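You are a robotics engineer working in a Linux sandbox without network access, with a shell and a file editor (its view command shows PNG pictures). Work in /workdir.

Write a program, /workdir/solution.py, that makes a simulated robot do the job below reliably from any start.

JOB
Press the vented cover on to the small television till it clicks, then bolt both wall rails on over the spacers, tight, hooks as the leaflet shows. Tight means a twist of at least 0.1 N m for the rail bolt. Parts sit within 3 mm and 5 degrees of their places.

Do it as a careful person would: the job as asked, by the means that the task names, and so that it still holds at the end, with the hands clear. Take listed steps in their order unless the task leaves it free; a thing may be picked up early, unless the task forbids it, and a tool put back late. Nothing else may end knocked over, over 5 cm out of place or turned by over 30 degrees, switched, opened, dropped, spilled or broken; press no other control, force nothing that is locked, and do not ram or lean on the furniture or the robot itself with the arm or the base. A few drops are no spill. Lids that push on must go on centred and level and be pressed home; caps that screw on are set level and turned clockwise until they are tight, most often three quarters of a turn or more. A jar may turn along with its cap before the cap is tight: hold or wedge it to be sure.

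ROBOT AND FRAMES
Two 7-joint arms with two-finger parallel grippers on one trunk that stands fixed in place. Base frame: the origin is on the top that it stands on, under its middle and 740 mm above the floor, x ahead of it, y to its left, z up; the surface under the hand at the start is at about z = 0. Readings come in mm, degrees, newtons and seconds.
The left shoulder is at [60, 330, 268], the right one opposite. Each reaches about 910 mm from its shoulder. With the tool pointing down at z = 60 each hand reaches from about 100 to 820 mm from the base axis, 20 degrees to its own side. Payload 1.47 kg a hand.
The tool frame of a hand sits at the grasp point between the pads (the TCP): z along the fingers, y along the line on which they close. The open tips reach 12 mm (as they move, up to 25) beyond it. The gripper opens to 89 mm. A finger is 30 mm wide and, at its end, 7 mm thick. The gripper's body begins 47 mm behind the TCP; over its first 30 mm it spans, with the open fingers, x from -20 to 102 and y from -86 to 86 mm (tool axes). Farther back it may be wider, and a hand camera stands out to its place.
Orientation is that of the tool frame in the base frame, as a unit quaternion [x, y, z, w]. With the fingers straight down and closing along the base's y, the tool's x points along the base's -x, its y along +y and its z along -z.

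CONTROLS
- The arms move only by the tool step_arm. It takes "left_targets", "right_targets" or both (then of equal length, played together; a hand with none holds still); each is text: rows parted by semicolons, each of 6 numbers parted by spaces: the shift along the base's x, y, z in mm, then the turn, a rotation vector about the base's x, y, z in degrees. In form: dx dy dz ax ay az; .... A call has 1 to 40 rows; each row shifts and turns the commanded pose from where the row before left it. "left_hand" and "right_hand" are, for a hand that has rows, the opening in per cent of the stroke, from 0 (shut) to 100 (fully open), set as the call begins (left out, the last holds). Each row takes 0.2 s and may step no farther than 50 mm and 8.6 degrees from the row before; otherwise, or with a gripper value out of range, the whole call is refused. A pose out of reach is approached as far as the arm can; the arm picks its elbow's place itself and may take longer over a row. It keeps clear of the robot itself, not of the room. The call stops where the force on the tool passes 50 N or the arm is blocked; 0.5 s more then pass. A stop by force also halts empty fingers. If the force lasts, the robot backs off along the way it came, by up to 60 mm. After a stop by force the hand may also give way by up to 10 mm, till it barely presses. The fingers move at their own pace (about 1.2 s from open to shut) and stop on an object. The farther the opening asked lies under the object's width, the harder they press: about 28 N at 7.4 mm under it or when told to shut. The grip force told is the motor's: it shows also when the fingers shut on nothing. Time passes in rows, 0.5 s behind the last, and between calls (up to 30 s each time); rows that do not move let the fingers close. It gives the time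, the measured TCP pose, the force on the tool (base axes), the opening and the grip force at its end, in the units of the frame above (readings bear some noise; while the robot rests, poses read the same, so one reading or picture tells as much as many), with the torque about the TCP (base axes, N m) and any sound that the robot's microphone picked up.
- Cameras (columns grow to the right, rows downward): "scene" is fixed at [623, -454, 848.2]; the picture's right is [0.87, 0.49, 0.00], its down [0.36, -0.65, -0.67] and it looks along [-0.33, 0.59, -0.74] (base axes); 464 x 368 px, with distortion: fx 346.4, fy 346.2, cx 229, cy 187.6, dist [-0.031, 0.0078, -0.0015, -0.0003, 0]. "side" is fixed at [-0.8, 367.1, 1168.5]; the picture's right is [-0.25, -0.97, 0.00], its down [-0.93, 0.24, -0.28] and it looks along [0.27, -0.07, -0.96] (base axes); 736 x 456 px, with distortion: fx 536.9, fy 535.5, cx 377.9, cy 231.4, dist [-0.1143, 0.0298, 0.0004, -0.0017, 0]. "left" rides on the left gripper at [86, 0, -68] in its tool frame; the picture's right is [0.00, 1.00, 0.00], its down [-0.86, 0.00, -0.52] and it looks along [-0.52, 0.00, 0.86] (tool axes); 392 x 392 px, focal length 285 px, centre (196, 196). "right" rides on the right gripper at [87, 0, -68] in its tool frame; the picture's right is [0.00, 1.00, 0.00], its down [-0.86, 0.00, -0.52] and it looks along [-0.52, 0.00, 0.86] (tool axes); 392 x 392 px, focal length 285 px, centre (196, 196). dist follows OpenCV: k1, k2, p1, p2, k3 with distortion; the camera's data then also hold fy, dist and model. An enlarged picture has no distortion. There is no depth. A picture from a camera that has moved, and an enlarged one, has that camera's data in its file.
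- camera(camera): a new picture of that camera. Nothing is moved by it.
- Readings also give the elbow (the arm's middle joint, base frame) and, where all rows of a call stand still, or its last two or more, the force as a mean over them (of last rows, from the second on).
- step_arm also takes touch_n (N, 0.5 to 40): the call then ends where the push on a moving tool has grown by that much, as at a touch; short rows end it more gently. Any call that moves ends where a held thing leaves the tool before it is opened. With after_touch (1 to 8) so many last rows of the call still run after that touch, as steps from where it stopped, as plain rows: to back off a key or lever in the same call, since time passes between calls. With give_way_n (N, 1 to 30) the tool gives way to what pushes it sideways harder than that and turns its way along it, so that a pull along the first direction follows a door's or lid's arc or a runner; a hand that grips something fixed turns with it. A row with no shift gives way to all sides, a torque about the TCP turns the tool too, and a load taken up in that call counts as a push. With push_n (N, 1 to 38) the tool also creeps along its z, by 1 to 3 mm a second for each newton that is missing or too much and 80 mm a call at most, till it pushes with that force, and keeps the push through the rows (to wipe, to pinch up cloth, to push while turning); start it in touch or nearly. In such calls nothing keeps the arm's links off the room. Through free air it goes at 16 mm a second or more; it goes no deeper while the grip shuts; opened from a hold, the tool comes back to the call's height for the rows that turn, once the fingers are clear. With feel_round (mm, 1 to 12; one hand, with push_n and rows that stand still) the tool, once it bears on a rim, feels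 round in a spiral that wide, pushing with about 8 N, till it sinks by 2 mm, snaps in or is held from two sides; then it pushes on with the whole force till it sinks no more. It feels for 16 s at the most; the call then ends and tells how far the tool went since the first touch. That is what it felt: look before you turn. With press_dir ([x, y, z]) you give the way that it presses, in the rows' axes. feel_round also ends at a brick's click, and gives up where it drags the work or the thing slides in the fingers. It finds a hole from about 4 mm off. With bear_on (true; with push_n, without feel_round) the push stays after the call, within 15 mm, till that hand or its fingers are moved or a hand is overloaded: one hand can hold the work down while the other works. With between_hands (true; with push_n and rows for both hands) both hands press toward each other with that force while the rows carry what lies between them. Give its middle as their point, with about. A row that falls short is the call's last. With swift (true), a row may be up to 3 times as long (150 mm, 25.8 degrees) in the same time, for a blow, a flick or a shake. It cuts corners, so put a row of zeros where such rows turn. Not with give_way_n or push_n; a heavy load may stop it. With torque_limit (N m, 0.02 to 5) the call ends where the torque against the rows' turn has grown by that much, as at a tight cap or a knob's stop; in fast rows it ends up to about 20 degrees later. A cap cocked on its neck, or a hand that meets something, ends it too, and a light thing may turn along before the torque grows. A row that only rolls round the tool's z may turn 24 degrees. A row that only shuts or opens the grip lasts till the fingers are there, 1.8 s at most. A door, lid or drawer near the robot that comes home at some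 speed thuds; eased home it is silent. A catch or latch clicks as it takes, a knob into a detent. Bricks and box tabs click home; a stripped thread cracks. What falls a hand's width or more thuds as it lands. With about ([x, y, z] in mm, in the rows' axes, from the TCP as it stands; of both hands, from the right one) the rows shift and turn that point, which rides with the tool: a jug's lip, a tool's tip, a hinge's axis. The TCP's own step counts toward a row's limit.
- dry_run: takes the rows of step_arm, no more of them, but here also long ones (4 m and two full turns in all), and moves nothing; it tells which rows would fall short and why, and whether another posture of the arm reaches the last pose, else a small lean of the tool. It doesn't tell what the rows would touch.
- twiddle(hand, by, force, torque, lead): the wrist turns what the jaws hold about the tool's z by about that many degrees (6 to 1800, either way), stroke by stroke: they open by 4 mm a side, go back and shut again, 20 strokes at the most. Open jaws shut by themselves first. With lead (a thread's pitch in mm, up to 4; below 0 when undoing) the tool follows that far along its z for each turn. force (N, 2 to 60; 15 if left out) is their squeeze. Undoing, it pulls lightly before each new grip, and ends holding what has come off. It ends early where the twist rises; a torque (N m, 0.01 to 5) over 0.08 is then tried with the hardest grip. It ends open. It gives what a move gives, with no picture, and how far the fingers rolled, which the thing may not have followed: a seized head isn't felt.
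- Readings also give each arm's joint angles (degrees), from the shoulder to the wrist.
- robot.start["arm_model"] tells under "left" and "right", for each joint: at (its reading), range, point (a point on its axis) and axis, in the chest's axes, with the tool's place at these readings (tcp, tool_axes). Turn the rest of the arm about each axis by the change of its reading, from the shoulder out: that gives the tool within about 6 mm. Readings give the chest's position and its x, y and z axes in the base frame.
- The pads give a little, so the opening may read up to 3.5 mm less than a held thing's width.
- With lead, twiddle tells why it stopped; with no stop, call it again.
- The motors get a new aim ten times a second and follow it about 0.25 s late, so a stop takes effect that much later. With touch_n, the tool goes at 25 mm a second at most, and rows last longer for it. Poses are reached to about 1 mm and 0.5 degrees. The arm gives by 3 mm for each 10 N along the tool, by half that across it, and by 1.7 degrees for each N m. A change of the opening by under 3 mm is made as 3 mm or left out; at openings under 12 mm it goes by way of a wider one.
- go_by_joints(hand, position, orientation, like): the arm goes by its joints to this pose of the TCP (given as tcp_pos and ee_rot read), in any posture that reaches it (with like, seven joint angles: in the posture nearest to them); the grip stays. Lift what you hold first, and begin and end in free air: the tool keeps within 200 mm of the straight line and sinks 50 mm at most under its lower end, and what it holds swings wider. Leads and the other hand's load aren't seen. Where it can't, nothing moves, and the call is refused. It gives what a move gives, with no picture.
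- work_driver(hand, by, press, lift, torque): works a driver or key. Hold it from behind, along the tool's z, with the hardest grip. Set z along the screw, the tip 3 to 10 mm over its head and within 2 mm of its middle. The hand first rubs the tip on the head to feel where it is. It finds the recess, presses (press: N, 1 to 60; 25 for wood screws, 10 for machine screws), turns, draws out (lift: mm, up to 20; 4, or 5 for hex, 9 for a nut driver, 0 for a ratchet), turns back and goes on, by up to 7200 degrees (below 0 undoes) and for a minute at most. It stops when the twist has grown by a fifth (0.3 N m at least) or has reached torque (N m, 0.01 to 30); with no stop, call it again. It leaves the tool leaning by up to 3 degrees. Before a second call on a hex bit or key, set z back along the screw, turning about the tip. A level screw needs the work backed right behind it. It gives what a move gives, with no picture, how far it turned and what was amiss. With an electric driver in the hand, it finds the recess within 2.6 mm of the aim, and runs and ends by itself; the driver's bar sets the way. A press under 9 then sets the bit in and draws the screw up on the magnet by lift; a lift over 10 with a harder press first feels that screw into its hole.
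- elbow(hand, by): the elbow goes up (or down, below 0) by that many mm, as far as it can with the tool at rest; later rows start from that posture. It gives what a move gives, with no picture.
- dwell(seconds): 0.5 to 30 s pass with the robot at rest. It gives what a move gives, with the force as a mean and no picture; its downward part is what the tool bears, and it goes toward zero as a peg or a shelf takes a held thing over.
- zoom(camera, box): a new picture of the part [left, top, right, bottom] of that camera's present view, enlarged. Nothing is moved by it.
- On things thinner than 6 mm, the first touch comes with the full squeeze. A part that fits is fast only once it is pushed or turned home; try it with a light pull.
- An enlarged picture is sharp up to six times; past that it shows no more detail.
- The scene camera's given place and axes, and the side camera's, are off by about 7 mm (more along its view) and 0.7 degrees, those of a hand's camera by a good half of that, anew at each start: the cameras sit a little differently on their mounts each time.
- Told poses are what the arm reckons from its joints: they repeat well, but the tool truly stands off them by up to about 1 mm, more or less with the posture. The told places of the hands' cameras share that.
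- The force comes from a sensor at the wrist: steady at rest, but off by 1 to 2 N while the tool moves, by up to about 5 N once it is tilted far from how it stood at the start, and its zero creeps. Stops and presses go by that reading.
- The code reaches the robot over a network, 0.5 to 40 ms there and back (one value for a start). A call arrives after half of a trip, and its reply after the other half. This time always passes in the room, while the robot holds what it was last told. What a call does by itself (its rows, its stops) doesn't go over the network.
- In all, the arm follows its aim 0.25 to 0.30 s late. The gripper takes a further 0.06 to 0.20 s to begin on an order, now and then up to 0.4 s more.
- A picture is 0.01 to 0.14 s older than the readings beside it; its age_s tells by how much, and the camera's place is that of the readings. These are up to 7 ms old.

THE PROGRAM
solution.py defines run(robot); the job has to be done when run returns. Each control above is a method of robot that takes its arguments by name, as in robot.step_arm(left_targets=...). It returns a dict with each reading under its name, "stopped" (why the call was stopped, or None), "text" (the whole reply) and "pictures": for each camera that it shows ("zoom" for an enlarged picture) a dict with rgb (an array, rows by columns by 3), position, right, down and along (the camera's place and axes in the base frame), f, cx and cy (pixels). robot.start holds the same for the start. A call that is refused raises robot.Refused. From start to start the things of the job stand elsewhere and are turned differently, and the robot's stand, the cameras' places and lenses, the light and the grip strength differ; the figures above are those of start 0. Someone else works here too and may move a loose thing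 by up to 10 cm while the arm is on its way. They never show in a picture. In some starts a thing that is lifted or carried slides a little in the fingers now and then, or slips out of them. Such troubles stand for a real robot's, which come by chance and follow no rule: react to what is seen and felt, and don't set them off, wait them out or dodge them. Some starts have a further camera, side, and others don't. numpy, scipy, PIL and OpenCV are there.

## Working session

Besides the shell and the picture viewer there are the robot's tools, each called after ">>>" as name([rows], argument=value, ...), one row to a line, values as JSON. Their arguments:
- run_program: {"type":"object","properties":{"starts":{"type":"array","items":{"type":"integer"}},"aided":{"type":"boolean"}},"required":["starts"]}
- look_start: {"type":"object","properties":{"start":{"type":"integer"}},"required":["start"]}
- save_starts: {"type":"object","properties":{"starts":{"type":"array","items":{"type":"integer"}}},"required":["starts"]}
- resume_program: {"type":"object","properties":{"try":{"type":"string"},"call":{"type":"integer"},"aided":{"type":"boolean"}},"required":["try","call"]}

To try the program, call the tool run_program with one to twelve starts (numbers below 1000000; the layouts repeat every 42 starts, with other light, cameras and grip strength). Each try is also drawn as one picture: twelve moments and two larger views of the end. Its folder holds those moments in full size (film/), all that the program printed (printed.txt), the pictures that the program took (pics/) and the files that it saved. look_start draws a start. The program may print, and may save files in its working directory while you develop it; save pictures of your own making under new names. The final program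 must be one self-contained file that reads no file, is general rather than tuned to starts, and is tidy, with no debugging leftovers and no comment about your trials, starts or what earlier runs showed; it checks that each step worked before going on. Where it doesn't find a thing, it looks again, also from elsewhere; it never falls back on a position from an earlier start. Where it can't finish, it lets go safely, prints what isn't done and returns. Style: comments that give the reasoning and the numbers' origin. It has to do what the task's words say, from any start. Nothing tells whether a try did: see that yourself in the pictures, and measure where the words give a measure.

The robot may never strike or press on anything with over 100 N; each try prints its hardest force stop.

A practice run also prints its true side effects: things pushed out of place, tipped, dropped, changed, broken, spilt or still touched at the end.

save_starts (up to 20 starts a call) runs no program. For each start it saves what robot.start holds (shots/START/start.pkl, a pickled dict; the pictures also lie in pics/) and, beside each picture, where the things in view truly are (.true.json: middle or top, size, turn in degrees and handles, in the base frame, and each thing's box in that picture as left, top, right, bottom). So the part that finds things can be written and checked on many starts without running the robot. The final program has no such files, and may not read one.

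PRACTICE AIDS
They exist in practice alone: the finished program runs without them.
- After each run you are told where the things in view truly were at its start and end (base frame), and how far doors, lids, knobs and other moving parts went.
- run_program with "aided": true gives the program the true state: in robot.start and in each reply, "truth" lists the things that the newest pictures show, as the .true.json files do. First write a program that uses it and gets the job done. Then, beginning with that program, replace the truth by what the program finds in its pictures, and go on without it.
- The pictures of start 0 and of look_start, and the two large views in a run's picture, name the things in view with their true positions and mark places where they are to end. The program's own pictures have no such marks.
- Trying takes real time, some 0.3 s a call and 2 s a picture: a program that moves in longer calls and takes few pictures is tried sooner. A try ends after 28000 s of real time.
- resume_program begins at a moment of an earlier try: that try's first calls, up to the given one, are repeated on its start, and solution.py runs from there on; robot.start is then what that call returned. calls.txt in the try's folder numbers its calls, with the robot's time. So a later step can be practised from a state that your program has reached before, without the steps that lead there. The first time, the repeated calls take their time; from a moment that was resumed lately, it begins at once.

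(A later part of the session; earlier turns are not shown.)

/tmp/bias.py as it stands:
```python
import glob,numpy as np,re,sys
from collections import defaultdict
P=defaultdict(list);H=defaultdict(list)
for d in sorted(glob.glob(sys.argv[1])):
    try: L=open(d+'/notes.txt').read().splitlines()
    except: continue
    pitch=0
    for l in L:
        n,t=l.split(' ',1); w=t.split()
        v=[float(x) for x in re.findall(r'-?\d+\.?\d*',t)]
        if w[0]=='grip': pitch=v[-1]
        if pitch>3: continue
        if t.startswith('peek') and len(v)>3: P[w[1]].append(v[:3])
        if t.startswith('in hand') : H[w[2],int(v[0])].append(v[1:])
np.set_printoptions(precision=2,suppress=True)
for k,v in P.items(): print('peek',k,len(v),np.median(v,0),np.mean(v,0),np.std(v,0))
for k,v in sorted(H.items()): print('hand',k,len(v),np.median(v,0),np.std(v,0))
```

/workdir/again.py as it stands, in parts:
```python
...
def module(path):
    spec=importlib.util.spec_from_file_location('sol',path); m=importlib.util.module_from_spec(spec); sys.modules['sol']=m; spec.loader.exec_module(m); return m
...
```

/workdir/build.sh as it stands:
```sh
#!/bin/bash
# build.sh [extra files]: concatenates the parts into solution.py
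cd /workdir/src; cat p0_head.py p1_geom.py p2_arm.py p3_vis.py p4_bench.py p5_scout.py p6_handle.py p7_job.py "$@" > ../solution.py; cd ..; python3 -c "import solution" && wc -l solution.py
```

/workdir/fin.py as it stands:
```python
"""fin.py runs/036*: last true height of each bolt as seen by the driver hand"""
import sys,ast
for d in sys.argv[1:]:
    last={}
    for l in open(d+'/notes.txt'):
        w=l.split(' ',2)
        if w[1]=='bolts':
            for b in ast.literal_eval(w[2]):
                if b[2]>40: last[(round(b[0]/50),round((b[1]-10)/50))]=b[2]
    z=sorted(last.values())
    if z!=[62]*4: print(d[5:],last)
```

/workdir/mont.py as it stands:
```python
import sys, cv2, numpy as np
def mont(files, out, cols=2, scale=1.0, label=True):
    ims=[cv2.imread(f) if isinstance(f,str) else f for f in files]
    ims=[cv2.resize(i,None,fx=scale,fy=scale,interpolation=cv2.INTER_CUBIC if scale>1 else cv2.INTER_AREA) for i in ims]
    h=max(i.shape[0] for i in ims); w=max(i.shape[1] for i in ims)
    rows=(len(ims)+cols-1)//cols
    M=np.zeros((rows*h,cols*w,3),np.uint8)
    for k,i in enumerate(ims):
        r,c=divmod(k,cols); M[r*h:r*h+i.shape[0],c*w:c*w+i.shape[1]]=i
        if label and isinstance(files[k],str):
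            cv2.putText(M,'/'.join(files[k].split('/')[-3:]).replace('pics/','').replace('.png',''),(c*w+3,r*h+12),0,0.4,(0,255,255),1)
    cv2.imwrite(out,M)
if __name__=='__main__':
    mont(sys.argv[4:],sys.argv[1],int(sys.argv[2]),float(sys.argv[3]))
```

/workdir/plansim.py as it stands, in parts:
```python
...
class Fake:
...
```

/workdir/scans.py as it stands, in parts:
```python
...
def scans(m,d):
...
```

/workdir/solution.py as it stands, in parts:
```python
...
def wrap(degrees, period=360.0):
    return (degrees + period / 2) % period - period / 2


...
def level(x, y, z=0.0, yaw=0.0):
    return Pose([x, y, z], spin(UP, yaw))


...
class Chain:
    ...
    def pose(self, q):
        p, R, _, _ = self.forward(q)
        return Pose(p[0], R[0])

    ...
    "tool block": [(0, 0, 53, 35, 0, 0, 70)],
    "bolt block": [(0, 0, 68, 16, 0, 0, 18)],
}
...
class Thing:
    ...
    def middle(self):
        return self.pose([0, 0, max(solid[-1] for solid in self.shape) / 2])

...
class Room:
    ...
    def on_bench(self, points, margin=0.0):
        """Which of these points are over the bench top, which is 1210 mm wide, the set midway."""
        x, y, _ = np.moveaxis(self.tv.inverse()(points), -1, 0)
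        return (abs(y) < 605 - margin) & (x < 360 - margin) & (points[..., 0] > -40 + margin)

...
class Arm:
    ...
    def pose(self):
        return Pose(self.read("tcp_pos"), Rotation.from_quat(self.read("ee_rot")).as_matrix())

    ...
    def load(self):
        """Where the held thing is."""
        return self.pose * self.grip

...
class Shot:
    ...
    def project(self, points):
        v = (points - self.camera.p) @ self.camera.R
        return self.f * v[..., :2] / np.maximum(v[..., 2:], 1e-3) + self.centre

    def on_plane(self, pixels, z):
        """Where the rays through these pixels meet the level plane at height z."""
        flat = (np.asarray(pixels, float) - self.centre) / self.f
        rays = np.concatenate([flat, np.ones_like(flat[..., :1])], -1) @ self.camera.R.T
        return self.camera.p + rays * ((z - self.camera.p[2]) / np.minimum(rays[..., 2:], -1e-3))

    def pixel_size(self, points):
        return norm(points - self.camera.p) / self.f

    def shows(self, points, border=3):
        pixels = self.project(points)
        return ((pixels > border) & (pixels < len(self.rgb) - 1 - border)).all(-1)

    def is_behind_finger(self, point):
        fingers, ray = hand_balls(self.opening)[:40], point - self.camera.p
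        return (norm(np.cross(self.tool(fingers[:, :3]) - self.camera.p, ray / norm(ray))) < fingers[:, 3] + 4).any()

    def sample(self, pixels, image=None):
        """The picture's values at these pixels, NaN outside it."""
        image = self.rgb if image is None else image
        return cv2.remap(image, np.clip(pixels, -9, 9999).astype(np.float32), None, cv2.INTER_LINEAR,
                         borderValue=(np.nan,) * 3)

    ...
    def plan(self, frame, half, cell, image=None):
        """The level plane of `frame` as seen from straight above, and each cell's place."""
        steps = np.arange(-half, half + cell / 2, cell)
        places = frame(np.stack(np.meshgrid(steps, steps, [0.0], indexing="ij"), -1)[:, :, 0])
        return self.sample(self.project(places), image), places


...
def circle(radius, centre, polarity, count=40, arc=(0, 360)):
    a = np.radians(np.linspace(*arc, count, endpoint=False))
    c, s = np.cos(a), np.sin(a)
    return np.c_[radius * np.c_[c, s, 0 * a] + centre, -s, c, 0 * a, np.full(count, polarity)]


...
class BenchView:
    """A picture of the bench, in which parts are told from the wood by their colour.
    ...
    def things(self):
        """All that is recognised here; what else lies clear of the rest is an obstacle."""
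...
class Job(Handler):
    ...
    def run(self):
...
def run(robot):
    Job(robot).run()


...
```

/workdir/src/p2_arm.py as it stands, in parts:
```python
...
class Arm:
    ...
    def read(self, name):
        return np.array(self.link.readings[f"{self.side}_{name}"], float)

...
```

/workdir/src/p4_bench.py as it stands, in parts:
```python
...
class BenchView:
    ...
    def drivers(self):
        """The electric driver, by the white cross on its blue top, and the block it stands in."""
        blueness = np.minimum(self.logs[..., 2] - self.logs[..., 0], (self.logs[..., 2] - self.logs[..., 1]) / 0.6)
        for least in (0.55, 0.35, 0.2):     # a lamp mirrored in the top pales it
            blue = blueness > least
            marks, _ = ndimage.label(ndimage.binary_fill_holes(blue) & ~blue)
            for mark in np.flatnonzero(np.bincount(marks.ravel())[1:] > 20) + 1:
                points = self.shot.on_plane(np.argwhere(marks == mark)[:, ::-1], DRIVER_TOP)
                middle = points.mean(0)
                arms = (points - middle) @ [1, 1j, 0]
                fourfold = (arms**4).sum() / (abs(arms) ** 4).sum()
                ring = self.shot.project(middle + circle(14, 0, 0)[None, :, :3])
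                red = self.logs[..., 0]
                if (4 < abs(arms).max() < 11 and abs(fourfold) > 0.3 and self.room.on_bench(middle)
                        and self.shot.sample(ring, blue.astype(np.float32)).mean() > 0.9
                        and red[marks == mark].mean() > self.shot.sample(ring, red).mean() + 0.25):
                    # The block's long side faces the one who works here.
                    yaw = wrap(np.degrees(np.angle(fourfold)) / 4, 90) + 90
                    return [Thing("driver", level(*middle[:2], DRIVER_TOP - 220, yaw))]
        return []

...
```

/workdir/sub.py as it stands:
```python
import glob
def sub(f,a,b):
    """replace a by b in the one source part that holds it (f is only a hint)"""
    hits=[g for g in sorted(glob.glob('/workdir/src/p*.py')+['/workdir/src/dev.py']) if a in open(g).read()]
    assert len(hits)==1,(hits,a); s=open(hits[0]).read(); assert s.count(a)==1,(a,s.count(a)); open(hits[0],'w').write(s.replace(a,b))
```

```bash
cd /workdir && python3 fin.py runs/038_*; python3 /tmp/bias.py 'runs/038*'; python3 /tmp/dr.py 'runs/038*' | tail -14; grep -m1 truth runs/037_start277/notes.txt | grep -o "('rewdriver[^)]*)\|('ewdriver[^)]*)\|('ol block[^)]*)"; cat pano.py | head -20; python3 pano.py runs/037_start277 2 1.0 45 51
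```

```text
peek spacer 124 [0.2 0.  0. ] [ 0.13  0.07 -0.06] [0.54 0.38 0.34]
peek rail 44 [ 0.   0.  -0.1] [ 0.    0.01 -0.05] [0.52 0.41 0.56]
peek bolt 96 [0.1 0.1 0. ] [ 0.16  0.08 -0.07] [0.6  0.47 0.29]
peek driver 132 [ 0.05  0.   -0.05] [ 0.04 -0.05 -0.09] [0.46 0.45 0.49]
peek cover 16 [ 0.4  -0.15 -0.05] [ 0.34 -0.04 -0.03] [0.45 0.41 0.38]
hand ('bolt', 0) 32 [-0.35  0.    0.    0.    0.94] [0.49 0.16 0.   0.   0.09]
hand ('bolt', 1) 64 [ 0.    0.    0.   -0.3   0.95] [0.   0.03 0.08 0.28 0.1 ]
hand ('cover', 1) 16 [0.   0.   1.45 0.35 0.59] [0.   0.17 0.44 0.26 0.06]
hand ('driver', 0) 12 [-0.25  0.    0.    0.    1.  ] [0.39 0.   0.   0.   0.  ]
hand ('driver', 1) 120 [0.  0.  0.1 0.  1. ] [0.   0.   0.33 0.   0.  ]
hand ('rail', 1) 44 [ 0.    0.    0.2  -0.1   0.97] [0.   0.19 0.48 0.42 0.06]
hand ('spacer', 0) 41 [ 0.   -0.1   0.    0.    0.91] [0.26 0.16 0.   0.   0.07]
hand ('spacer', 1) 83 [0.   0.   0.   0.   0.87] [0.   0.03 0.33 0.19 0.07]
038_start298 383 [ 3.    1.55 -0.31 -0.2  -0.9   1.   -0.47  0.39 -0.38  0.95 -1.35 24.2 ]
038_start288 406 [ 0.   -1.1  -1.1   0.6  -0.3  -1.    1.38  0.59  0.33 -0.34 -1.49 22.5 ]
038_start292 418 [ 3.   -0.6  -1.4  -0.4  -0.6   0.8   0.1   1.6  -0.21  0.43 -1.39 21.1 ]
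038_start319 394 [ 0.   -0.52  1.31  0.   -0.1  -0.1  -0.65 -1.07 -0.31 -0.08 -1.43 27.3 ]
038_start290 409 [ 0.    1.3  -0.4  -0.3  -0.2  -0.1   0.4   0.4   0.35  0.23 -1.6  24.9 ]
038_start298 358 [ 0.    0.74 -1.07 -0.4   0.3   0.7  -0.19  0.12 -0.75  0.3  -1.44 24.8 ]
038_start319 394 [ 0.   -0.52  1.31  0.   -0.1  -0.1  -0.65 -1.07 -0.31 -0.08 -1.43 27.3 ] ['heard: click', 'turned: 0.0', 'stopped: the twist has grown']
038_start294 420 [ 0.   -1.   -0.69  0.7  -0.6  -0.2   0.1  -0.5   0.8  -0.34 -1.38 26.4 ] ['heard: click', 'turned: 0.0', 'stopped: the twist has grown']
038_start291 417 [ 3.    0.25 -0.43 -0.5   0.3   0.1  -0.53 -0.08 -0.23  0.98 -1.47 26.2 ] ['heard: click', 'turned: 0.0', 'stopped: the twist has grown']
038_start298 374 [ 0.    1.   -0.6  -0.1  -0.9  -0.3  -0.    0.5  -0.    0.48 -1.3  26.2 ] ['heard: click', 'turned: 0.0', 'stopped: the twist has grown']
038_start290 400 [ 0.    0.7   0.3  -0.1  -0.5  -0.1   0.3   0.   -0.12  0.46 -1.6  25.8 ] ['heard: click', 'turned: 0.0', 'stopped: the twist has grown']
038_start291 390 [ 0.    0.09  0.05  0.5   0.2  -0.   -0.53 -0.08  0.02  0.36 -1.42 25.5 ] ['heard: click', 'turned: 0.0', 'stopped: the twist has grown']
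[[ 0.15  1.   -0.03 -0.42  0.04  0.08 -0.21  0.12 -0.3   0.63 -0.08  0.29]
 [-0.23 -0.03  1.   -0.01  0.59 -0.14 -0.15 -0.61 -0.31 -0.29  0.01 -0.03]]
('ewdriver', [502.0, 224.0, 15.0], -88.0, 0)
"""pano.py run first_call_of_4 [...] : panoramas (or single zooms with 'z' prefix) -> v/a.png"""
import sys,cv2,numpy as np
from rec import load,pic
from mont import mont
st,log=load(sys.argv[1]); ims=[]
for a in sys.argv[4:]:
    n=int(a.lstrip('z'))
    if a[0]=='z': im=cv2.resize(pic(log[n-1][2])['rgb'],(784,784))
    else:
        q=[pic(log[n-4+k][2])['rgb'] for k in range(4)]; im=np.vstack([np.hstack(q[:2]),np.hstack(q[2:])])
    im=im[...,::-1].copy(); cv2.putText(im,a,(3,24),0,0.8,(0,255,255),2); ims.append(im)
mont(ims,'v/a.png',int(sys.argv[2]),float(sys.argv[3]))
```

View /workdir/v/a.png

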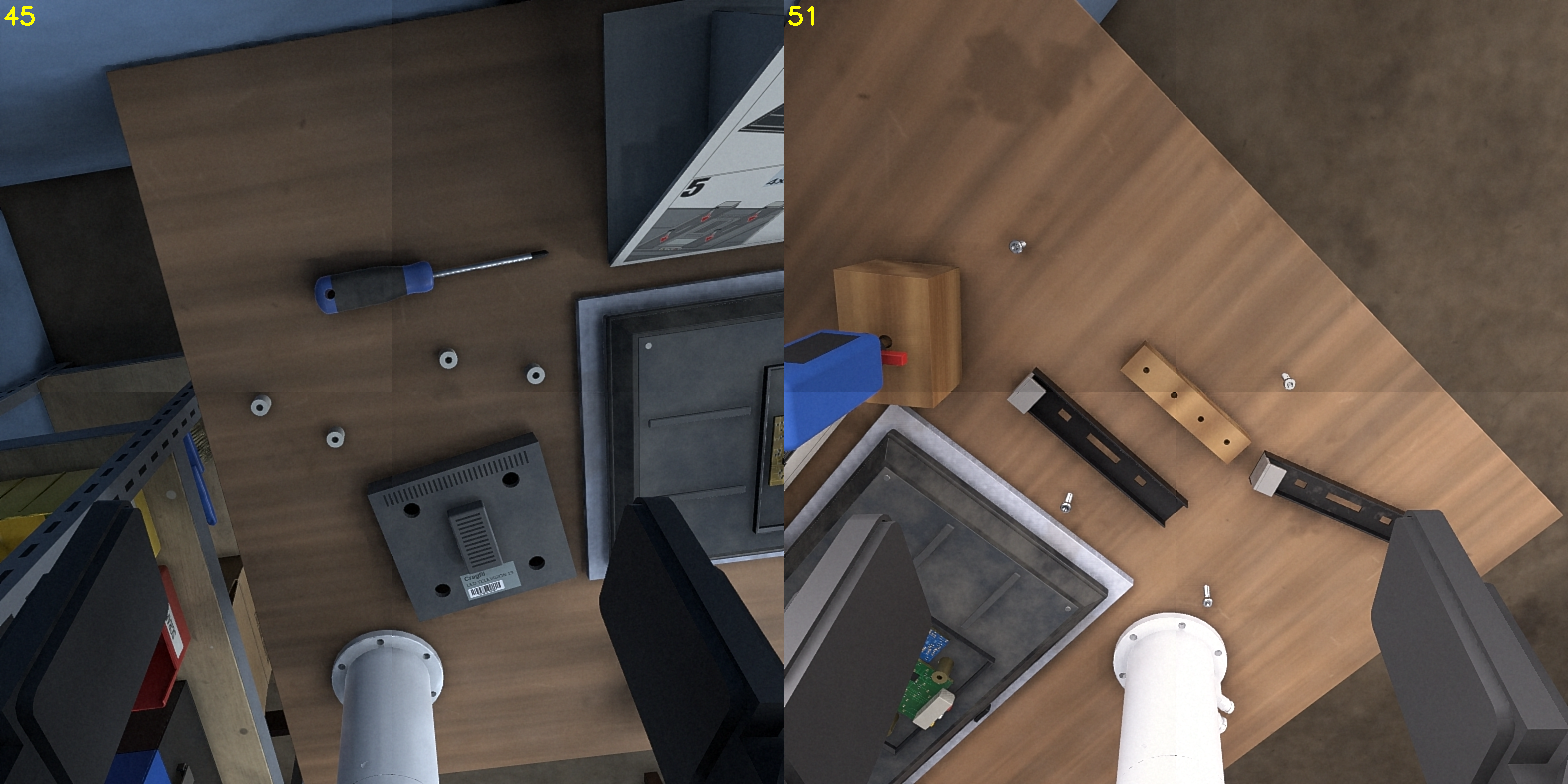

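```bash
cd /workdir && cat scans.py | head -40; cat > /tmp/ph.py <<'E'
import sys; sys.path.insert(0,'/workdir')
import numpy as np, cv2, again as A
m=A.module('solution.py'); m.peek=lambda a:None
V=[]; old=m.BenchView.drivers
def d(s):
    r=old(s); V.append((s,r)); return r
m.BenchView.drivers=d
f=A.Fake('runs/037_start277',46); job=m.Job(f)
try: job.run()
except A.End: pass
v,r=V[0]; p=v.shot.project(r[0].pose([0,0,220])); print(p, r[0].pose.p)
b=np.minimum(v.logs[..., 2] - v.logs[..., 0], (v.logs[..., 2] - v.logs[..., 1]) / 0.6)
x,y=p.astype(int); im=v.shot.rgb[y-70:y+70,x-70:x+70,::-1].astype(np.uint8); bb=b[y-70:y+70,x-70:x+70]
out=np.hstack([im]+[np.dstack([(bb>t)*255]*3).astype(np.uint8) for t in (.55,.35,.2)])
cv2.imwrite('v/a.png',cv2.resize(out,None,fx=2.5,fy=2.5,interpolation=cv2.INTER_NEAREST))
E
python3 /tmp/ph.py
```

```text
"""scans(m, run_dir): yields (call, shot, room, truth) for every bench picture of an aided run"""
import re,numpy as np
from dataclasses import replace
from rec import load,shots
KIND={'rail spacer':'spacer','rail bolt':'bolt','short wall rail':'rail','vented cover':'cover','electric cross screwdriver':'driver','tool block':'tool block','cross screwdriver':'other'}
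def scans(m,d):
    st,log=load(d); errs={}; first=0
    for l in open(d+'/notes.txt'):
        w=l.split()
        if w[1]=='cal':
            a,b=re.findall(r'\[.*?\]',l); errs[w[2]]=np.array(eval(a)); tv=eval(b); first=int(w[0])
    if len(errs)<2: return
    q=[]
    for n,side,shot,rd,raw in shots(log,st,m,errs):
        box=log[n-1][1]['box']
        if n<=first: continue
        T=log[n-1][2].get('truth',[]); T=T['things'] if isinstance(T,dict) else T
        if box==[0,0,392,392]: q=[(shot,T)]
        elif box==[0,0,196,196]: q=[(shot,T)]; continue
        elif box in([196,0,392,196],[0,196,196,392]): q.append((shot,T)); continue
        elif box==[196,196,392,392] and len(q)==3:
            q.append((shot,T)); a,b,c,e=(s.rgb for s,_ in q)
            u=np.hstack([a,b*a[:,-2:].sum()/b[:,:2].sum()]); l=np.hstack([c,e*c[:,-2:].sum()/e[:,:2].sum()])
            shot=replace(q[0][0],rgb=np.vstack([u,l*u[-2:].sum()/l[:2].sum()]))
        else: q=[]; continue
        if shot.opening<80 and box==[0,0,392,392] and rd[side+'_finger_force']>3: continue
        truth=[]
        for _,T in q:
            for t in T:
                if t['name'] in KIND and not any(o['name']==t['name'] and o['centre']==t['centre'] for o in truth): truth.append(t)
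        room=m.Room(); room.tv=m.level(tv[0],tv[1],0,tv[3]); room.surveyed=True
        for t in truth:
            if KIND[t['name']]=='tool block':
                room.things+= [m.Thing('tool block',m.level(*t['centre'][:2],0,t['yaw'])),m.Thing('driver',m.level(*t['centre'][:2],6,t['yaw']))]
        yield n,shot,room,[dict(t,kind=KIND[t['name']]) for t in truth]
        q=[]
[688.77862858 631.65165099] [291.0960278  107.06842248   6.        ]
```

View /workdir/v/a.png

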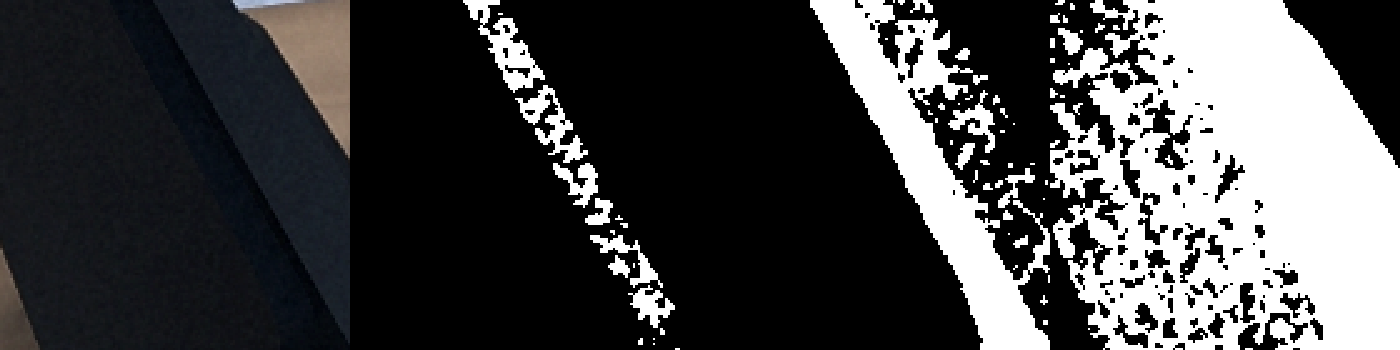

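```bash
cd /workdir && cat > /tmp/drv.py <<'E'
import sys,glob,pickle; sys.path.insert(0,'/workdir')
import numpy as np, cv2, again as A
from scipy import ndimage
from scans import scans
m=A.module('solution.py')
def go(d):
    out=[]
    try:
      for n,shot,room,T in scans(m,d):
        logs=np.log(cv2.GaussianBlur(shot.rgb,(0,0),1.0)+6)
        tr=[t for t in T if t['kind']=='driver']
        blueness=np.minimum(logs[...,2]-logs[...,0],(logs[...,2]-logs[...,1])/0.6)
        for least in (0.55,0.35,0.2):
            blue=blueness>least
            marks,_=ndimage.label(ndimage.binary_fill_holes(blue)&~blue); sl=ndimage.find_objects(marks)
            for mark in np.flatnonzero(np.bincount(marks.ravel())[1:]>20)+1:
                s=sl[mark-1]; px=np.argwhere(marks[s]==mark)+[s[0].start,s[1].start]
                pts=shot.on_plane(px[:,::-1],226); mid=pts.mean(0); arms=(pts-mid)@[1,1j,0]
                four=(arms**4).sum()/(abs(arms)**4).sum()
                if not(4<abs(arms).max()<11 and abs(four)>0.2 and room.on_bench(mid)): continue
                ring=shot.project(mid+m.circle(14,0,0)[None,:,:3])
                share=shot.sample(ring,blue.astype(np.float32)).mean()
                if not share>0.8: continue
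                true=any(np.hypot(*(mid[:2]-t['centre'][:2]))<12 for t in tr)
                out.append((d,n,least,true,abs(four),share,logs[px[:,0],px[:,1],0].mean()-shot.sample(ring,logs[...,0]).mean(),shot.sample(ring).mean((0,1))[2],shot.rgb[px[:,0],px[:,1]].mean(),(abs(arms)**2).mean()**.5,len(px)*shot.pixel_size(mid)**2,shot.is_behind_finger(mid)))
    except Exception as e: print(d,e)
    return out
if __name__=='__main__':
    from multiprocessing import Pool
    with Pool(2) as p: R=p.map(go,sorted(glob.glob('runs/03[0-25-8]_start*')),1)
    pickle.dump([r for o in R for r in o],open('/tmp/drv.pkl','wb'))
E
export OMP_NUM_THREADS=1 OPENBLAS_NUM_THREADS=1; time python3 /tmp/drv.py; python3 - <<'E'
import pickle,numpy as np
np.set_printoptions(precision=2,suppress=True,linewidth=200)
R=pickle.load(open('/tmp/drv.pkl','rb'))
print('four share dred ringblue markmean rms area finger')
for tr in (True,False):
    X=np.array([r[4:] for r in R if r[3]==tr],float); print(tr,len(X)); print(np.percentile(X,[0,1,5,50,95,99,100],axis=0))
for r in R:
    if not r[3] and r[6]>0.1: print(r[0],r[1],r[2],np.array(r[4:],float))
E
```

```text
four share dred ringblue markmean rms area finger
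True 352
[[  0.43   1.     0.4  130.06 140.6    2.68  35.3    0.  ]
 [  0.45   1.     0.58 135.19 163.21   2.79  40.54   0.  ]
 [  0.52   1.     0.69 142.52 176.51   2.94  47.86   0.  ]
 [  0.65   1.     0.96 171.43 215.91   3.37  73.87   0.  ]
 [  0.77   1.     1.19 222.8  250.06   3.83 117.22   0.  ]
 [  0.79   1.     1.25 236.72 253.27   4.07 130.06   0.  ]
 [  0.84   1.     1.29 254.77 265.02   4.35 135.35   0.  ]]
False 50
[[  0.22   0.8   -0.49  11.15   3.8    2.01  14.21   0.  ]
 [  0.22   0.8   -0.46  12.28   3.88   2.04  14.8    0.  ]
 [  0.25   0.81  -0.32  15.47   4.82   2.12  17.65   0.  ]
 [  0.62   0.87   0.01  89.6   78.25   2.98  35.05   0.  ]
 [  0.84   0.95   0.26 153.38 136.17   4.36  69.69   1.  ]
 [  0.91   0.97   0.32 160.65 145.61   5.8  118.47   1.  ]
 [  0.93   0.98   0.37 164.99 152.05   5.83 146.06   1.  ]]
runs/030_start188 49 0.2 [ 0.76  0.81  0.37 20.06 24.27  3.75 39.6   1.  ]
runs/037_start277 45 0.2 [ 0.72  0.92  0.27 22.45 21.07  3.49 40.3   1.  ]
runs/037_start277 45 0.2 [ 0.6   0.87  0.23 20.72 18.05  2.11 24.89  1.  ]
runs/037_start283 54 0.2 [ 0.65  0.86  0.14 21.84 20.87  2.4  22.8   1.  ]
runs/037_start283 54 0.2 [ 0.35  0.84  0.17 21.96 21.85  3.21 37.63  1.  ]
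runs/038_start319 45 0.2 [ 0.38  0.89  0.25 30.54 32.4   2.78 38.3   1.  ]
runs/038_start319 45 0.2 [ 0.8   0.9   0.28 30.57 33.51  2.13 19.91  1.  ]
real	0m45.191s
user	1m24.458s
sys	0m3.096s
```

```bash
cd /workdir && cat > /tmp/e.py <<'E'
from sub import sub
sub('','''                red = self.logs[..., 0]
                if (4 < abs(arms).max() < 11 and abs(fourfold) > 0.3 and self.room.on_bench(middle)
                        and self.shot.sample(ring, blue.astype(np.float32)).mean() > 0.9
                        and red[marks == mark].mean() > self.shot.sample(ring, red).mean() + 0.25):
''','''                # Black things look blue in a cold light, and their grain has all sorts of shapes,
                # so the cross has also to be lighter than its ring by more than any grain.
                red = self.shot.rgb[..., 0]
                if (4 < abs(arms).max() < 11 and abs(fourfold) > 0.3 and self.room.on_bench(middle)
                        and self.shot.sample(ring, blue.astype(np.float32)).mean() > 0.95
                        and red[marks == mark].mean() > 1.2 * self.shot.sample(ring, red).mean() + 15):
''')
E
PYTHONPATH=/workdir python3 /tmp/e.py; ./build.sh dev.py
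awk '$1>=120 && $1<=215' runs/038_start289/notes.txt | grep -v "truth\|bore\|measure" | cut -c1-150; grep "truth" runs/038_start289/notes.txt | grep -o "^[0-9]*\|('l spacer[^)]*)\|('levision[^)]*)" | tr '\n' ' '; grep "cal \|drive " runs/038_start289/notes.txt runs/038_start298/notes.txt | cut -c1-200
```

```text
2180 solution.py
121 grip spacer left 15.2 [-0.1 -0.1  0.3] 0
122 in hand spacer 0 [-0.2  0.2  0. ] 0.0 0.96
122 peek spacer off(tool) [-1.6  0.2 -0. ] tilt 0 0.2 yaw 
124 in hand spacer 1 [-0. -0. -0.] -0.2 0.96
124 peek spacer off(tool) [-1.5  0.   0.6] tilt 0 0.2 yaw 
126 in hand spacer 1 [ 0.  0. -0.] -0.2 0.8
126 peek spacer off(tool) [-1.3 -0.1 -0.2] tilt 0 0.2 yaw 
127   ring 1.0 0.57
127 mark 1 boss [-0.2 -0.5]
129 spacer touch 3.9
130 spacer felt 0.6
133   ring 0.97 0.81
133 mark 1 spacer [-2.1  1.4]
135 TROUBLE fit_spacer (1,) the spacer does not sit in its well
147   ring 1.0 1.5
147 mark 0 spacer [-0.4 -0.2]
148   ring 1.0 1.06
148 mark 1 boss [-0.7 -0.2]
149   ring 1.0 1.11
149 mark 2 boss [-0.3  0.7]
150   ring 1.0 0.67
150 mark 3 boss [0. 0.]
150 again 4 [-1.8  2.4  0. ] 0.5
156 in hand spacer 1 [ 0.  -0.  -1.9] -0.1 0.67
156 peek spacer off(tool) [-0.6  0.6 -1.4] tilt 1 0.2 yaw 
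157   ring 1.0 0.56
157 mark 1 boss [ 0.5 -1.8]
160 spacer touch -1.1
163   ring 0.93 0.98
163 mark 1 spacer [ 1.  -2.4]
173 grip spacer left 15.2 [ 0.3  0.4 -0.2] 30
174 in hand spacer 0 [-1.7  0.1  0. ] 0.0 0.69
174 peek spacer off(tool) [-3.8  0.3  2.2] tilt 0 0.3 yaw 
176 in hand spacer 1 [ 0.   0.1 -0.2] 1.1 0.69
176 peek spacer off(tool) [-4.2 -0.2  2.7] tilt 0 0.3 yaw 
179 in hand spacer 1 [ 0.   0.  -0.1] 0.9 0.73
179 peek spacer off(tool) [-3.1 -0.2  2.3] tilt 0 0.2 yaw 
180   ring 1.0 0.98
180 mark 2 boss [ 1.7 -0.9]
186 spacer touch 5.0
187 spacer felt 0.5
190   ring 1.0 0.88
190 mark 2 spacer [0.6 1.2]
192 TROUBLE fit_spacer (2,) the spacer does not sit in its well
204   ring 1.0 1.48
204 mark 0 spacer [-0.8 -0.8]
205   ring 1.0 1.33
205 mark 1 spacer [-0.9 -0. ]
206   ring 1.0 1.11
206 mark 2 boss [-2.   0.1]
207   ring 1.0 0.66
207 mark 3 boss [-2.   0.5]
207 again 4 [0.3 1.  0. ] -0.5
213 in hand spacer 1 [0.  0.1 0.3] 0.7 0.74
213 peek spacer off(tool) [-3.9 -0.9  1.4] tilt 0 0.1 yaw 
214   ring 1.0 1.18
214 mark 2 boss [ 2.6 -0. ]
135 ('l spacer', [299.0, 161.0, 62.0], 17.0, 0) ('l spacer', [124.0, 408.0, 7.0], 28.0, 0) ('l spacer', [398.0, 161.0, 62.0], 95.0, 2) ('l spacer', [480.0, 468.0, 7.0], -171.0, 0) ('levision', [356.0, 211.0, 33.0], -90.0, 0) 192 ('l spacer', [299.0, 162.0, 62.0], 17.0, 0) ('l spacer', [298.0, 263.0, 62.0], -25.0, 1) ('l spacer', [399.0, 162.0, 62.0], 98.0, 0) ('l spacer', [480.0, 468.0, 7.0], -171.0, 0) ('levision', [356.0, 212.0, 33.0], -90.0, 0) runs/038_start289/notes.txt:27 cal right 32 0.11 err [2.635, -0.387, 2.774, 0.114, 0.068, -0.358] tv [350.41, 210.52, 0.0, 0.03]
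runs/038_start289/notes.txt:47 cal left 32 0.3 err [0.15, -1.067, 7.755, -0.636, 0.114, -0.111] tv [351.4, 209.31, 0.0, -0.12]
runs/038_start289/notes.txt:436 drive 0.0 4.2 [-0.8  0.5] [-0.02 -0.06  0.12] ['heard: click', 'stopped: the twist has grown']
runs/038_start289/notes.txt:445 drive 0.0 4.1 [-0.2 -0.3] [-0.06 -0.11  0.12] ['heard: click', 'stopped: the twist has grown']
runs/038_start289/notes.txt:455 drive 0.0 4.5 [-0.2  0. ] [-0.03 -0.11  0.11] ['heard: click', 'stopped: the twist has grown']
runs/038_start289/notes.txt:467 drive 0.0 4.0 [-0.  -0.6] [-0.03 -0.15  0.1 ] ['heard: click', 'stopped: the twist has grown']
runs/038_start298/notes.txt:26 cal right 32 0.15 err [-4.004, 0.844, 0.928, -0.43, 0.027, 0.281] tv [350.24, 209.37, 0.0, -0.04]
runs/038_start298/notes.txt:46 cal left 32 0.13 err [-1.142, 0.623, 3.266, 0.183, 0.269, -0.193] tv [349.97, 209.78, 0.0, -0.03]
runs/038_start298/notes.txt:358 drive 0.0 3.0 [-1.3  0.1] [ 0.04 -0.05  0.07] ['heard: click', 'stopped: the twist has grown']
runs/038_start298/notes.txt:366 drive 0.0 3.2 [0.5 0.4] [ 0.07 -0.04  0.07] ['heard: click', 'stopped: the twist has grown']
runs/038_start298/notes.txt:374 drive 0.0 3.2 [-0.6  1. ] [ 0.06 -0.01  0.07] ['heard: click', 'stopped: the twist has grown']
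runs/038_start298/notes.txt:383 drive 3.0 3.3 [0.5 1.5] [0.07 0.   0.07] ['heard: click', 'stopped: the twist has grown']
```

```bash
cd /workdir && cat > /tmp/cb.py <<'E'
import glob,re,numpy as np
np.set_printoptions(precision=2,suppress=True,linewidth=200)
R=[]
for f in sorted(glob.glob('runs/03[0-25-8]_start*/notes.txt')):
    cal={};B={'left':[],'right':[]};side=None;pitch=0
    for l in open(f):
        w=l.split()
        if w[1]=='cal': cal[w[2]]=(int(w[3]),float(w[4]),np.array(eval(re.findall(r'\[.*?\]',l)[0])))
        if w[1]=='grip': side=w[3]; pitch=int(w[-1]); first=True
        if w[1]=='peek' and w[2] in('spacer','bolt') and 'off' in l and first:
            first=False
            if pitch==0: B[side].append([float(x) for x in re.findall(r'\[(.*?)\]',l)[0].split()])
    for s in B:
        if len(B[s])>=2: R.append((f[5:17],s,cal[s][0],cal[s][1],np.mean(B[s],0),cal[s][2]))
X=np.array([r[4] for r in R]); S=np.array([r[3] for r in R])
print(len(R),X.mean(0),X.std(0),np.percentile(S,[5,50,90,99]))
for r in sorted(R,key=lambda r:-abs(r[4][0]))[:8]: print(*r)
print()
for r in sorted(R,key=lambda r:-r[3])[:8]: print(*r)
E
python3 /tmp/cb.py
```

```text
133 [0.1  0.01 0.  ] [0.52 0.32 0.03] [0.09 0.14 0.26 0.4 ]
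038_start295 left 32 0.16 [ 1.4  -0.13  0.  ] [-3.05  4.34 -0.23  0.22 -0.05  0.08]
036_start272 left 32 0.15 [-1.38 -0.12  0.  ] [-5.12  0.84  1.88 -0.04 -0.12  0.07]
031_start223 left 28 0.28 [1.33 0.77 0.  ] [ 1.1   0.91  0.63  0.06  0.14 -0.12]
038_start289 left 32 0.3 [-1.3  0.3  0. ] [ 0.15 -1.07  7.75 -0.64  0.11 -0.11]
035_start262 right 32 0.13 [ 1.15 -0.5   0.  ] [-3.06 -2.8  -3.91 -0.   -0.57  0.07]
031_start200 left 32 0.22 [-1.13 -0.17  0.  ] [ 1.46 -1.16  7.25  0.34  0.32 -0.45]
030_start183 right 32 0.13 [-1.1   0.15  0.  ] [ 3.78  1.39 -1.03 -0.1  -0.03  0.2 ]
031_start202 left 32 0.27 [ 1.05 -0.3   0.  ] [-3.75  1.33  8.85  0.26  0.56  0.13]

031_start195 right 32 0.47 [ 0.97 -0.5   0.  ] [ 0.32 -0.99  8.12  0.38 -0.38 -0.47]
036_start269 left 32 0.42 [0.93 0.3  0.  ] [-1.65 -1.63 -9.2   0.09  0.41 -0.06]
037_start283 left 32 0.37 [-0.45 -0.2   0.  ] [-2.3   1.91 -3.9  -0.07 -0.24  0.43]
030_start188 left 32 0.35 [-0.25  0.25  0.  ] [ 4.93  2.17  1.7  -0.31  0.34 -0.15]
032_start209 right 32 0.32 [ 0.15 -0.3   0.  ] [ 0.95 -3.64 -6.17 -0.41 -0.33  0.07]
037_start278 left 32 0.32 [0.6  0.13 0.  ] [-0.13 -1.72  4.93 -0.36  0.4  -0.1 ]
037_start279 right 32 0.31 [ 0.28 -1.    0.  ] [-2.72  1.42 -6.72 -0.47 -0.24  0.86]
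038_start289 left 32 0.3 [-1.3  0.3  0. ] [ 0.15 -1.07  7.75 -0.64  0.11 -0.11]
```

```bash
cd /workdir && cat > /tmp/aug.py <<'E'
import sys,glob,pickle,collections; sys.path.insert(0,'/workdir')
import numpy as np, cv2, again as A
from dataclasses import replace
from scans import scans
m=A.module('solution.py')
AUG=int(sys.argv[2])
def go(d):
    out=[]; rng=np.random.default_rng(AUG*1000+int(d.split('start')[1]))
    for n,shot,room,T in scans(m,d):
        if len(shot.rgb)<700 and rng.random()<0.5: continue
        if AUG:
            c=rng.uniform(-.1,.1); g=rng.uniform(.75,1.25)*np.exp([c,rng.uniform(-.04,.04),-c])
            rgb=cv2.GaussianBlur(shot.rgb,(0,0),rng.uniform(.1,.8))*g
            shot=replace(shot,rgb=np.clip(rgb+rng.normal(0,rng.uniform(0,3),rgb.shape),0,255).astype(np.float32))
        found=m.BenchView(shot,room).things()
        for f in found:
            if f.kind in('other','bolt block'): continue
            mid=f.middle() if f.kind!='driver' else f.pose.p
            c=[t for t in T if t['kind']==f.kind and np.hypot(*(mid[:2]-t['centre'][:2]))<14]
            if not c:
                anyt=min(T,key=lambda t:np.hypot(*(mid[:2]-t['centre'][:2])),default=None)
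                out.append((d,n,f.kind,'phantom',mid.round().tolist(),anyt and (anyt['kind'],anyt['centre']))); continue
            t=c[0]; res='ok'
            if f.kind in('rail','cover') and abs(m.wrap(f.pose.yaw-t['yaw']-90))>10: res='turned'
            if f.small and f.toppled!=(45<t['tilt']<135): res='posture'
            out.append((d,n,f.kind,res,mid.round().tolist(),f.votes))
        for t in T:
            if t['kind'] in m.NEEDED and (t['centre'][2]<25 or t['kind']=='driver'):
                p=np.array(t['centre'])+(t['kind']=='driver')*67*m.UP
                if shot.shows(p,len(shot.rgb)//5) and not shot.is_behind_finger(p) and not any(f.kind==t['kind'] and np.hypot(*((f.middle()-p)[:2]))<14 for f in found):
                    out.append((d,n,t['kind'],'missed',t['centre'],len(shot.rgb)))
    return out
if __name__=='__main__':
    from multiprocessing import Pool
    with Pool(2) as p: R=[r for o in p.map(go,sorted(glob.glob(sys.argv[1])),1) for r in o]
    pickle.dump(R,open(f'/tmp/aug{AUG}.pkl','wb'))
    print(sorted(collections.Counter((r[2],r[3]) for r in R).items()))
    for r in R:
        if r[3]=='turned' or r[3]=='phantom' and r[2] not in('spacer','bolt'): print(*r)
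E
export OMP_NUM_THREADS=1 OPENBLAS_NUM_THREADS=1; time python3 /tmp/aug.py 'runs/03[0-25-8]_start*' 0
```

```text
Still running in the background as job /tmp/bash_jobs.1000/3c29053c0ae8 (pid 12776).
```

```bash
cd /workdir && cat /tmp/bash_jobs.1000/3c29053c0ae8/stdout | cut -c1-700 | head -50; cat /tmp/bash_jobs.1000/3c29053c0ae8/stderr | tail
```

```text
[(('bolt', 'missed'), 28), (('bolt', 'ok'), 1162), (('bolt', 'phantom'), 3), (('bolt', 'posture'), 19), (('cover', 'missed'), 36), (('cover', 'ok'), 211), (('driver', 'ok'), 118), (('rail', 'missed'), 33), (('rail', 'ok'), 576), (('spacer', 'missed'), 9), (('spacer', 'ok'), 1104), (('spacer', 'posture'), 13)]

real	14m47.632s
user	28m19.582s
sys	0m23.059s
```

```bash
cd /workdir && cat > /tmp/miss.py <<'E'
import sys,pickle,collections; sys.path.insert(0,'/workdir')
import numpy as np,cv2,again as A
from scans import scans
from mont import mont
m=A.module('solution.py')
R=pickle.load(open('/tmp/aug0.pkl','rb')); kind=sys.argv[1]; res=sys.argv[2].split(',')
M=[r for r in R if r[2]==kind and r[3] in res]
ims=[]
for d in sorted({r[0] for r in M}):
    for n,shot,room,T in scans(m,d):
        for r in M:
            if r[0]==d and r[1]==n:
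                h=150 if kind in('cover','rail') else 40
                v,_=shot.plan(m.level(*r[4]),h,h/85)
                im=np.nan_to_num(v[::-1,::-1]).clip(0,255).astype(np.uint8)[...,::-1].copy(); cv2.putText(im,f"{d[-3:]} {n} {len(shot.rgb)} {r[3][:3]}",(2,12),0,0.42,(0,255,255),1); ims.append(im)
mont(ims,'v/a.png',9,1.0)
E
python3 /tmp/miss.py cover missed
```

```text
(no output)
```

View /workdir/v/a.png

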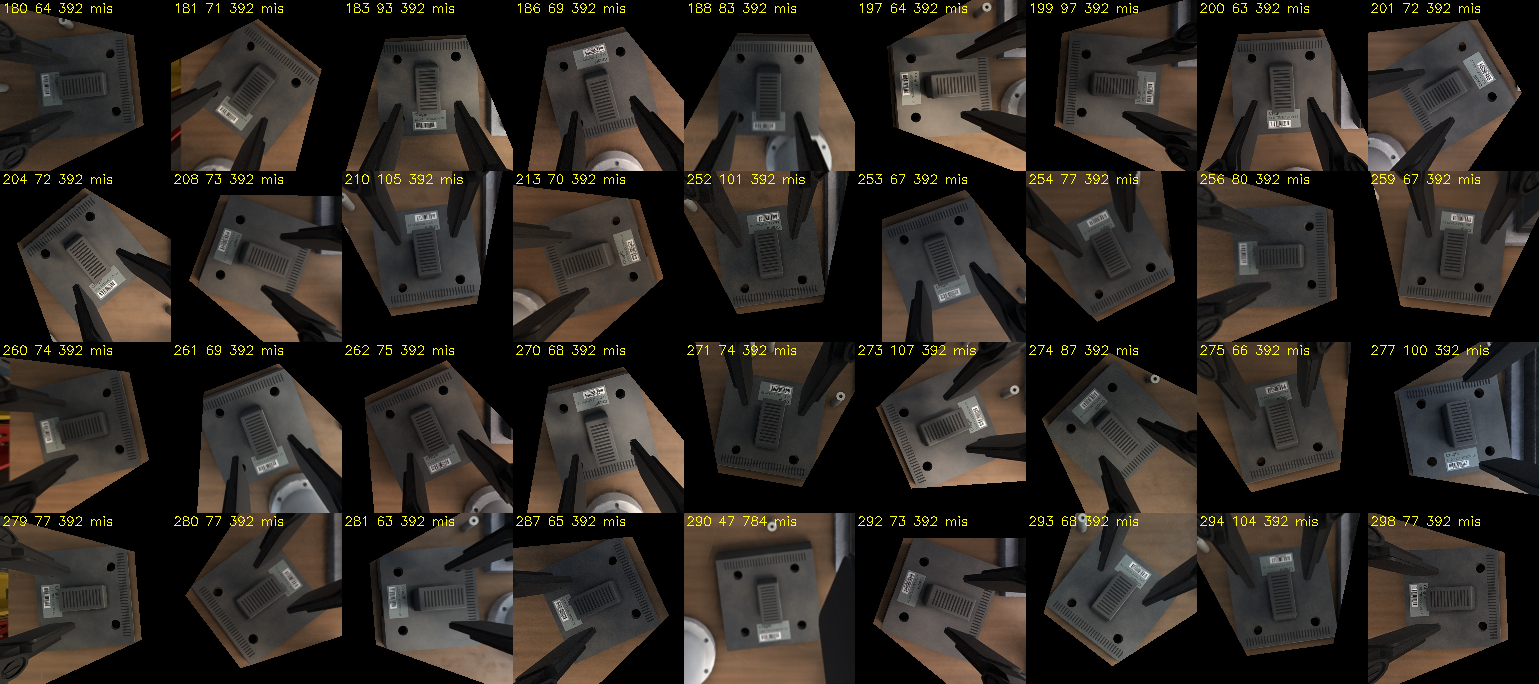

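```bash
cd /workdir && export OMP_NUM_THREADS=1 OPENBLAS_NUM_THREADS=1; time python3 /tmp/aug.py 'runs/03[5-8]_start*' 1 | cut -c1-700
```

```text
[(('bolt', 'missed'), 9), (('bolt', 'ok'), 535), (('bolt', 'posture'), 14), (('cover', 'missed'), 24), (('cover', 'ok'), 108), (('driver', 'ok'), 51), (('rail', 'missed'), 21), (('rail', 'ok'), 282), (('spacer', 'missed'), 4), (('spacer', 'ok'), 523), (('spacer', 'posture'), 8)]
real	7m0.717s
user	13m37.899s
sys	0m10.885s
```

```bash
cd /workdir && cat > /tmp/slips.py <<'E'
import glob,re,numpy as np,sys
sys.path.insert(0,'/workdir')
from rec import load
N={'spacer':'l spacer','rail':'all rail','bolt':'ail bolt','cover':'ed cover'}
for f in sorted(glob.glob('runs/02[5-8]_start*/notes.txt')+glob.glob('runs/03[0-25-9]_start*/notes.txt')+glob.glob('runs/04*_start*/notes.txt')):
    L=open(f).read().split('\n')
    for i,l in enumerate(L):
        if 'TROUBLE' in l and ('slipped' in l or 'left the tool' in l):
            n=int(l.split()[0]); g=[x for x in L[:i] if ' grip ' in x][-1].split(); kind,side=g[2],g[3]
            st,log=load(f[:-10]); rd=dict(st); P={}
            for k,(nm,kw,r) in enumerate(log[:n],1):
                if isinstance(r,dict): rd.update(r)
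                P[k]=np.array(rd[side+'_tcp_pos'])
            nxt=[x for x in L[i:] if ' grip ' in x][:1]
            tr=[x for x in L[i:i+2] if ' truth ' in x]
            near=''
            if tr:
                T=eval(tr[0].split(' truth ')[1]); c=[t for t in T if t[0]==N[kind]]
                if c: near=min(c,key=lambda t:np.hypot(*(np.array(t[1])-P[n])[:2]))[1:]
            print(f[5:17],kind,'from',P[int(g[0])].round(),'at',P[n].round(),log[n-1][0][:4],near,'Done' in open(f[:-9]+'printed.txt').read())
E
python3 /tmp/slips.py
```

```text
025_start129 rail from [ 316. -484.   26.] at [ 315. -484.  124.] step ([316.0, -486.0, 13.0], -87.0, 0) True
025_start132 cover from [272. 550.  49.] at [272. 550. 161.] step ([273.0, 550.0, 19.0], -61.0, 0) False
030_start188 bolt from [ 178. -468.   47.] at [ 179. -496.  122.] step ([190.0, -546.0, 15.0], 82.0, 151) True
030_start190 spacer from [382. 578.  31.] at [446. 424. 128.] go_b ([434.0, 469.0, 7.0], 134.0, 0) True
030_start192 rail from [ 296. -205.   26.] at [ 296. -205.  144.] step ([277.0, -202.0, 13.0], 88.0, 0) True
030_start193 spacer from [404. 398.  31.] at [436. 238. 128.] go_b ([443.0, 304.0, 7.0], -55.0, 0) True
031_start196 rail from [ 259. -258.   29.] at [ 283. -256.  166.] step ([272.0, -255.0, 13.0], 88.0, 0) True
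032_start212 rail from [314. -87.  26.] at [314. -87. 124.] step ([315.0, -89.0, 13.0], -87.0, 0) True
032_start212 rail from [ 328. -164.   27.] at [ 346. -122.  179.] go_b ([344.0, -129.0, 13.0], 68.0, 0) True
032_start213 cover from [192. 151.  52.] at [307.  -3. 183.] go_b ([291.0, 23.0, 42.0], 114.0, 16) False
036_start273 bolt from [ 222. -284.   48.] at [ 281. -184.  162.] go_b ([294.0, -127.0, 4.0], 154.0, 82) True
037_start279 rail from [ 354. -429.   26.] at [ 354. -429.  132.] step ([353.0, -429.0, 13.0], 114.0, 0) True
037_start279 bolt from [ 485. -233.   46.] at [ 438. -110.  135.] go_b ([459.0, -151.0, 4.0], -150.0, 82) True
038_start288 rail from [ 316. -487.   26.] at [ 316. -488.  138.] step ([312.0, -485.0, 13.0], -85.0, 0) True
```

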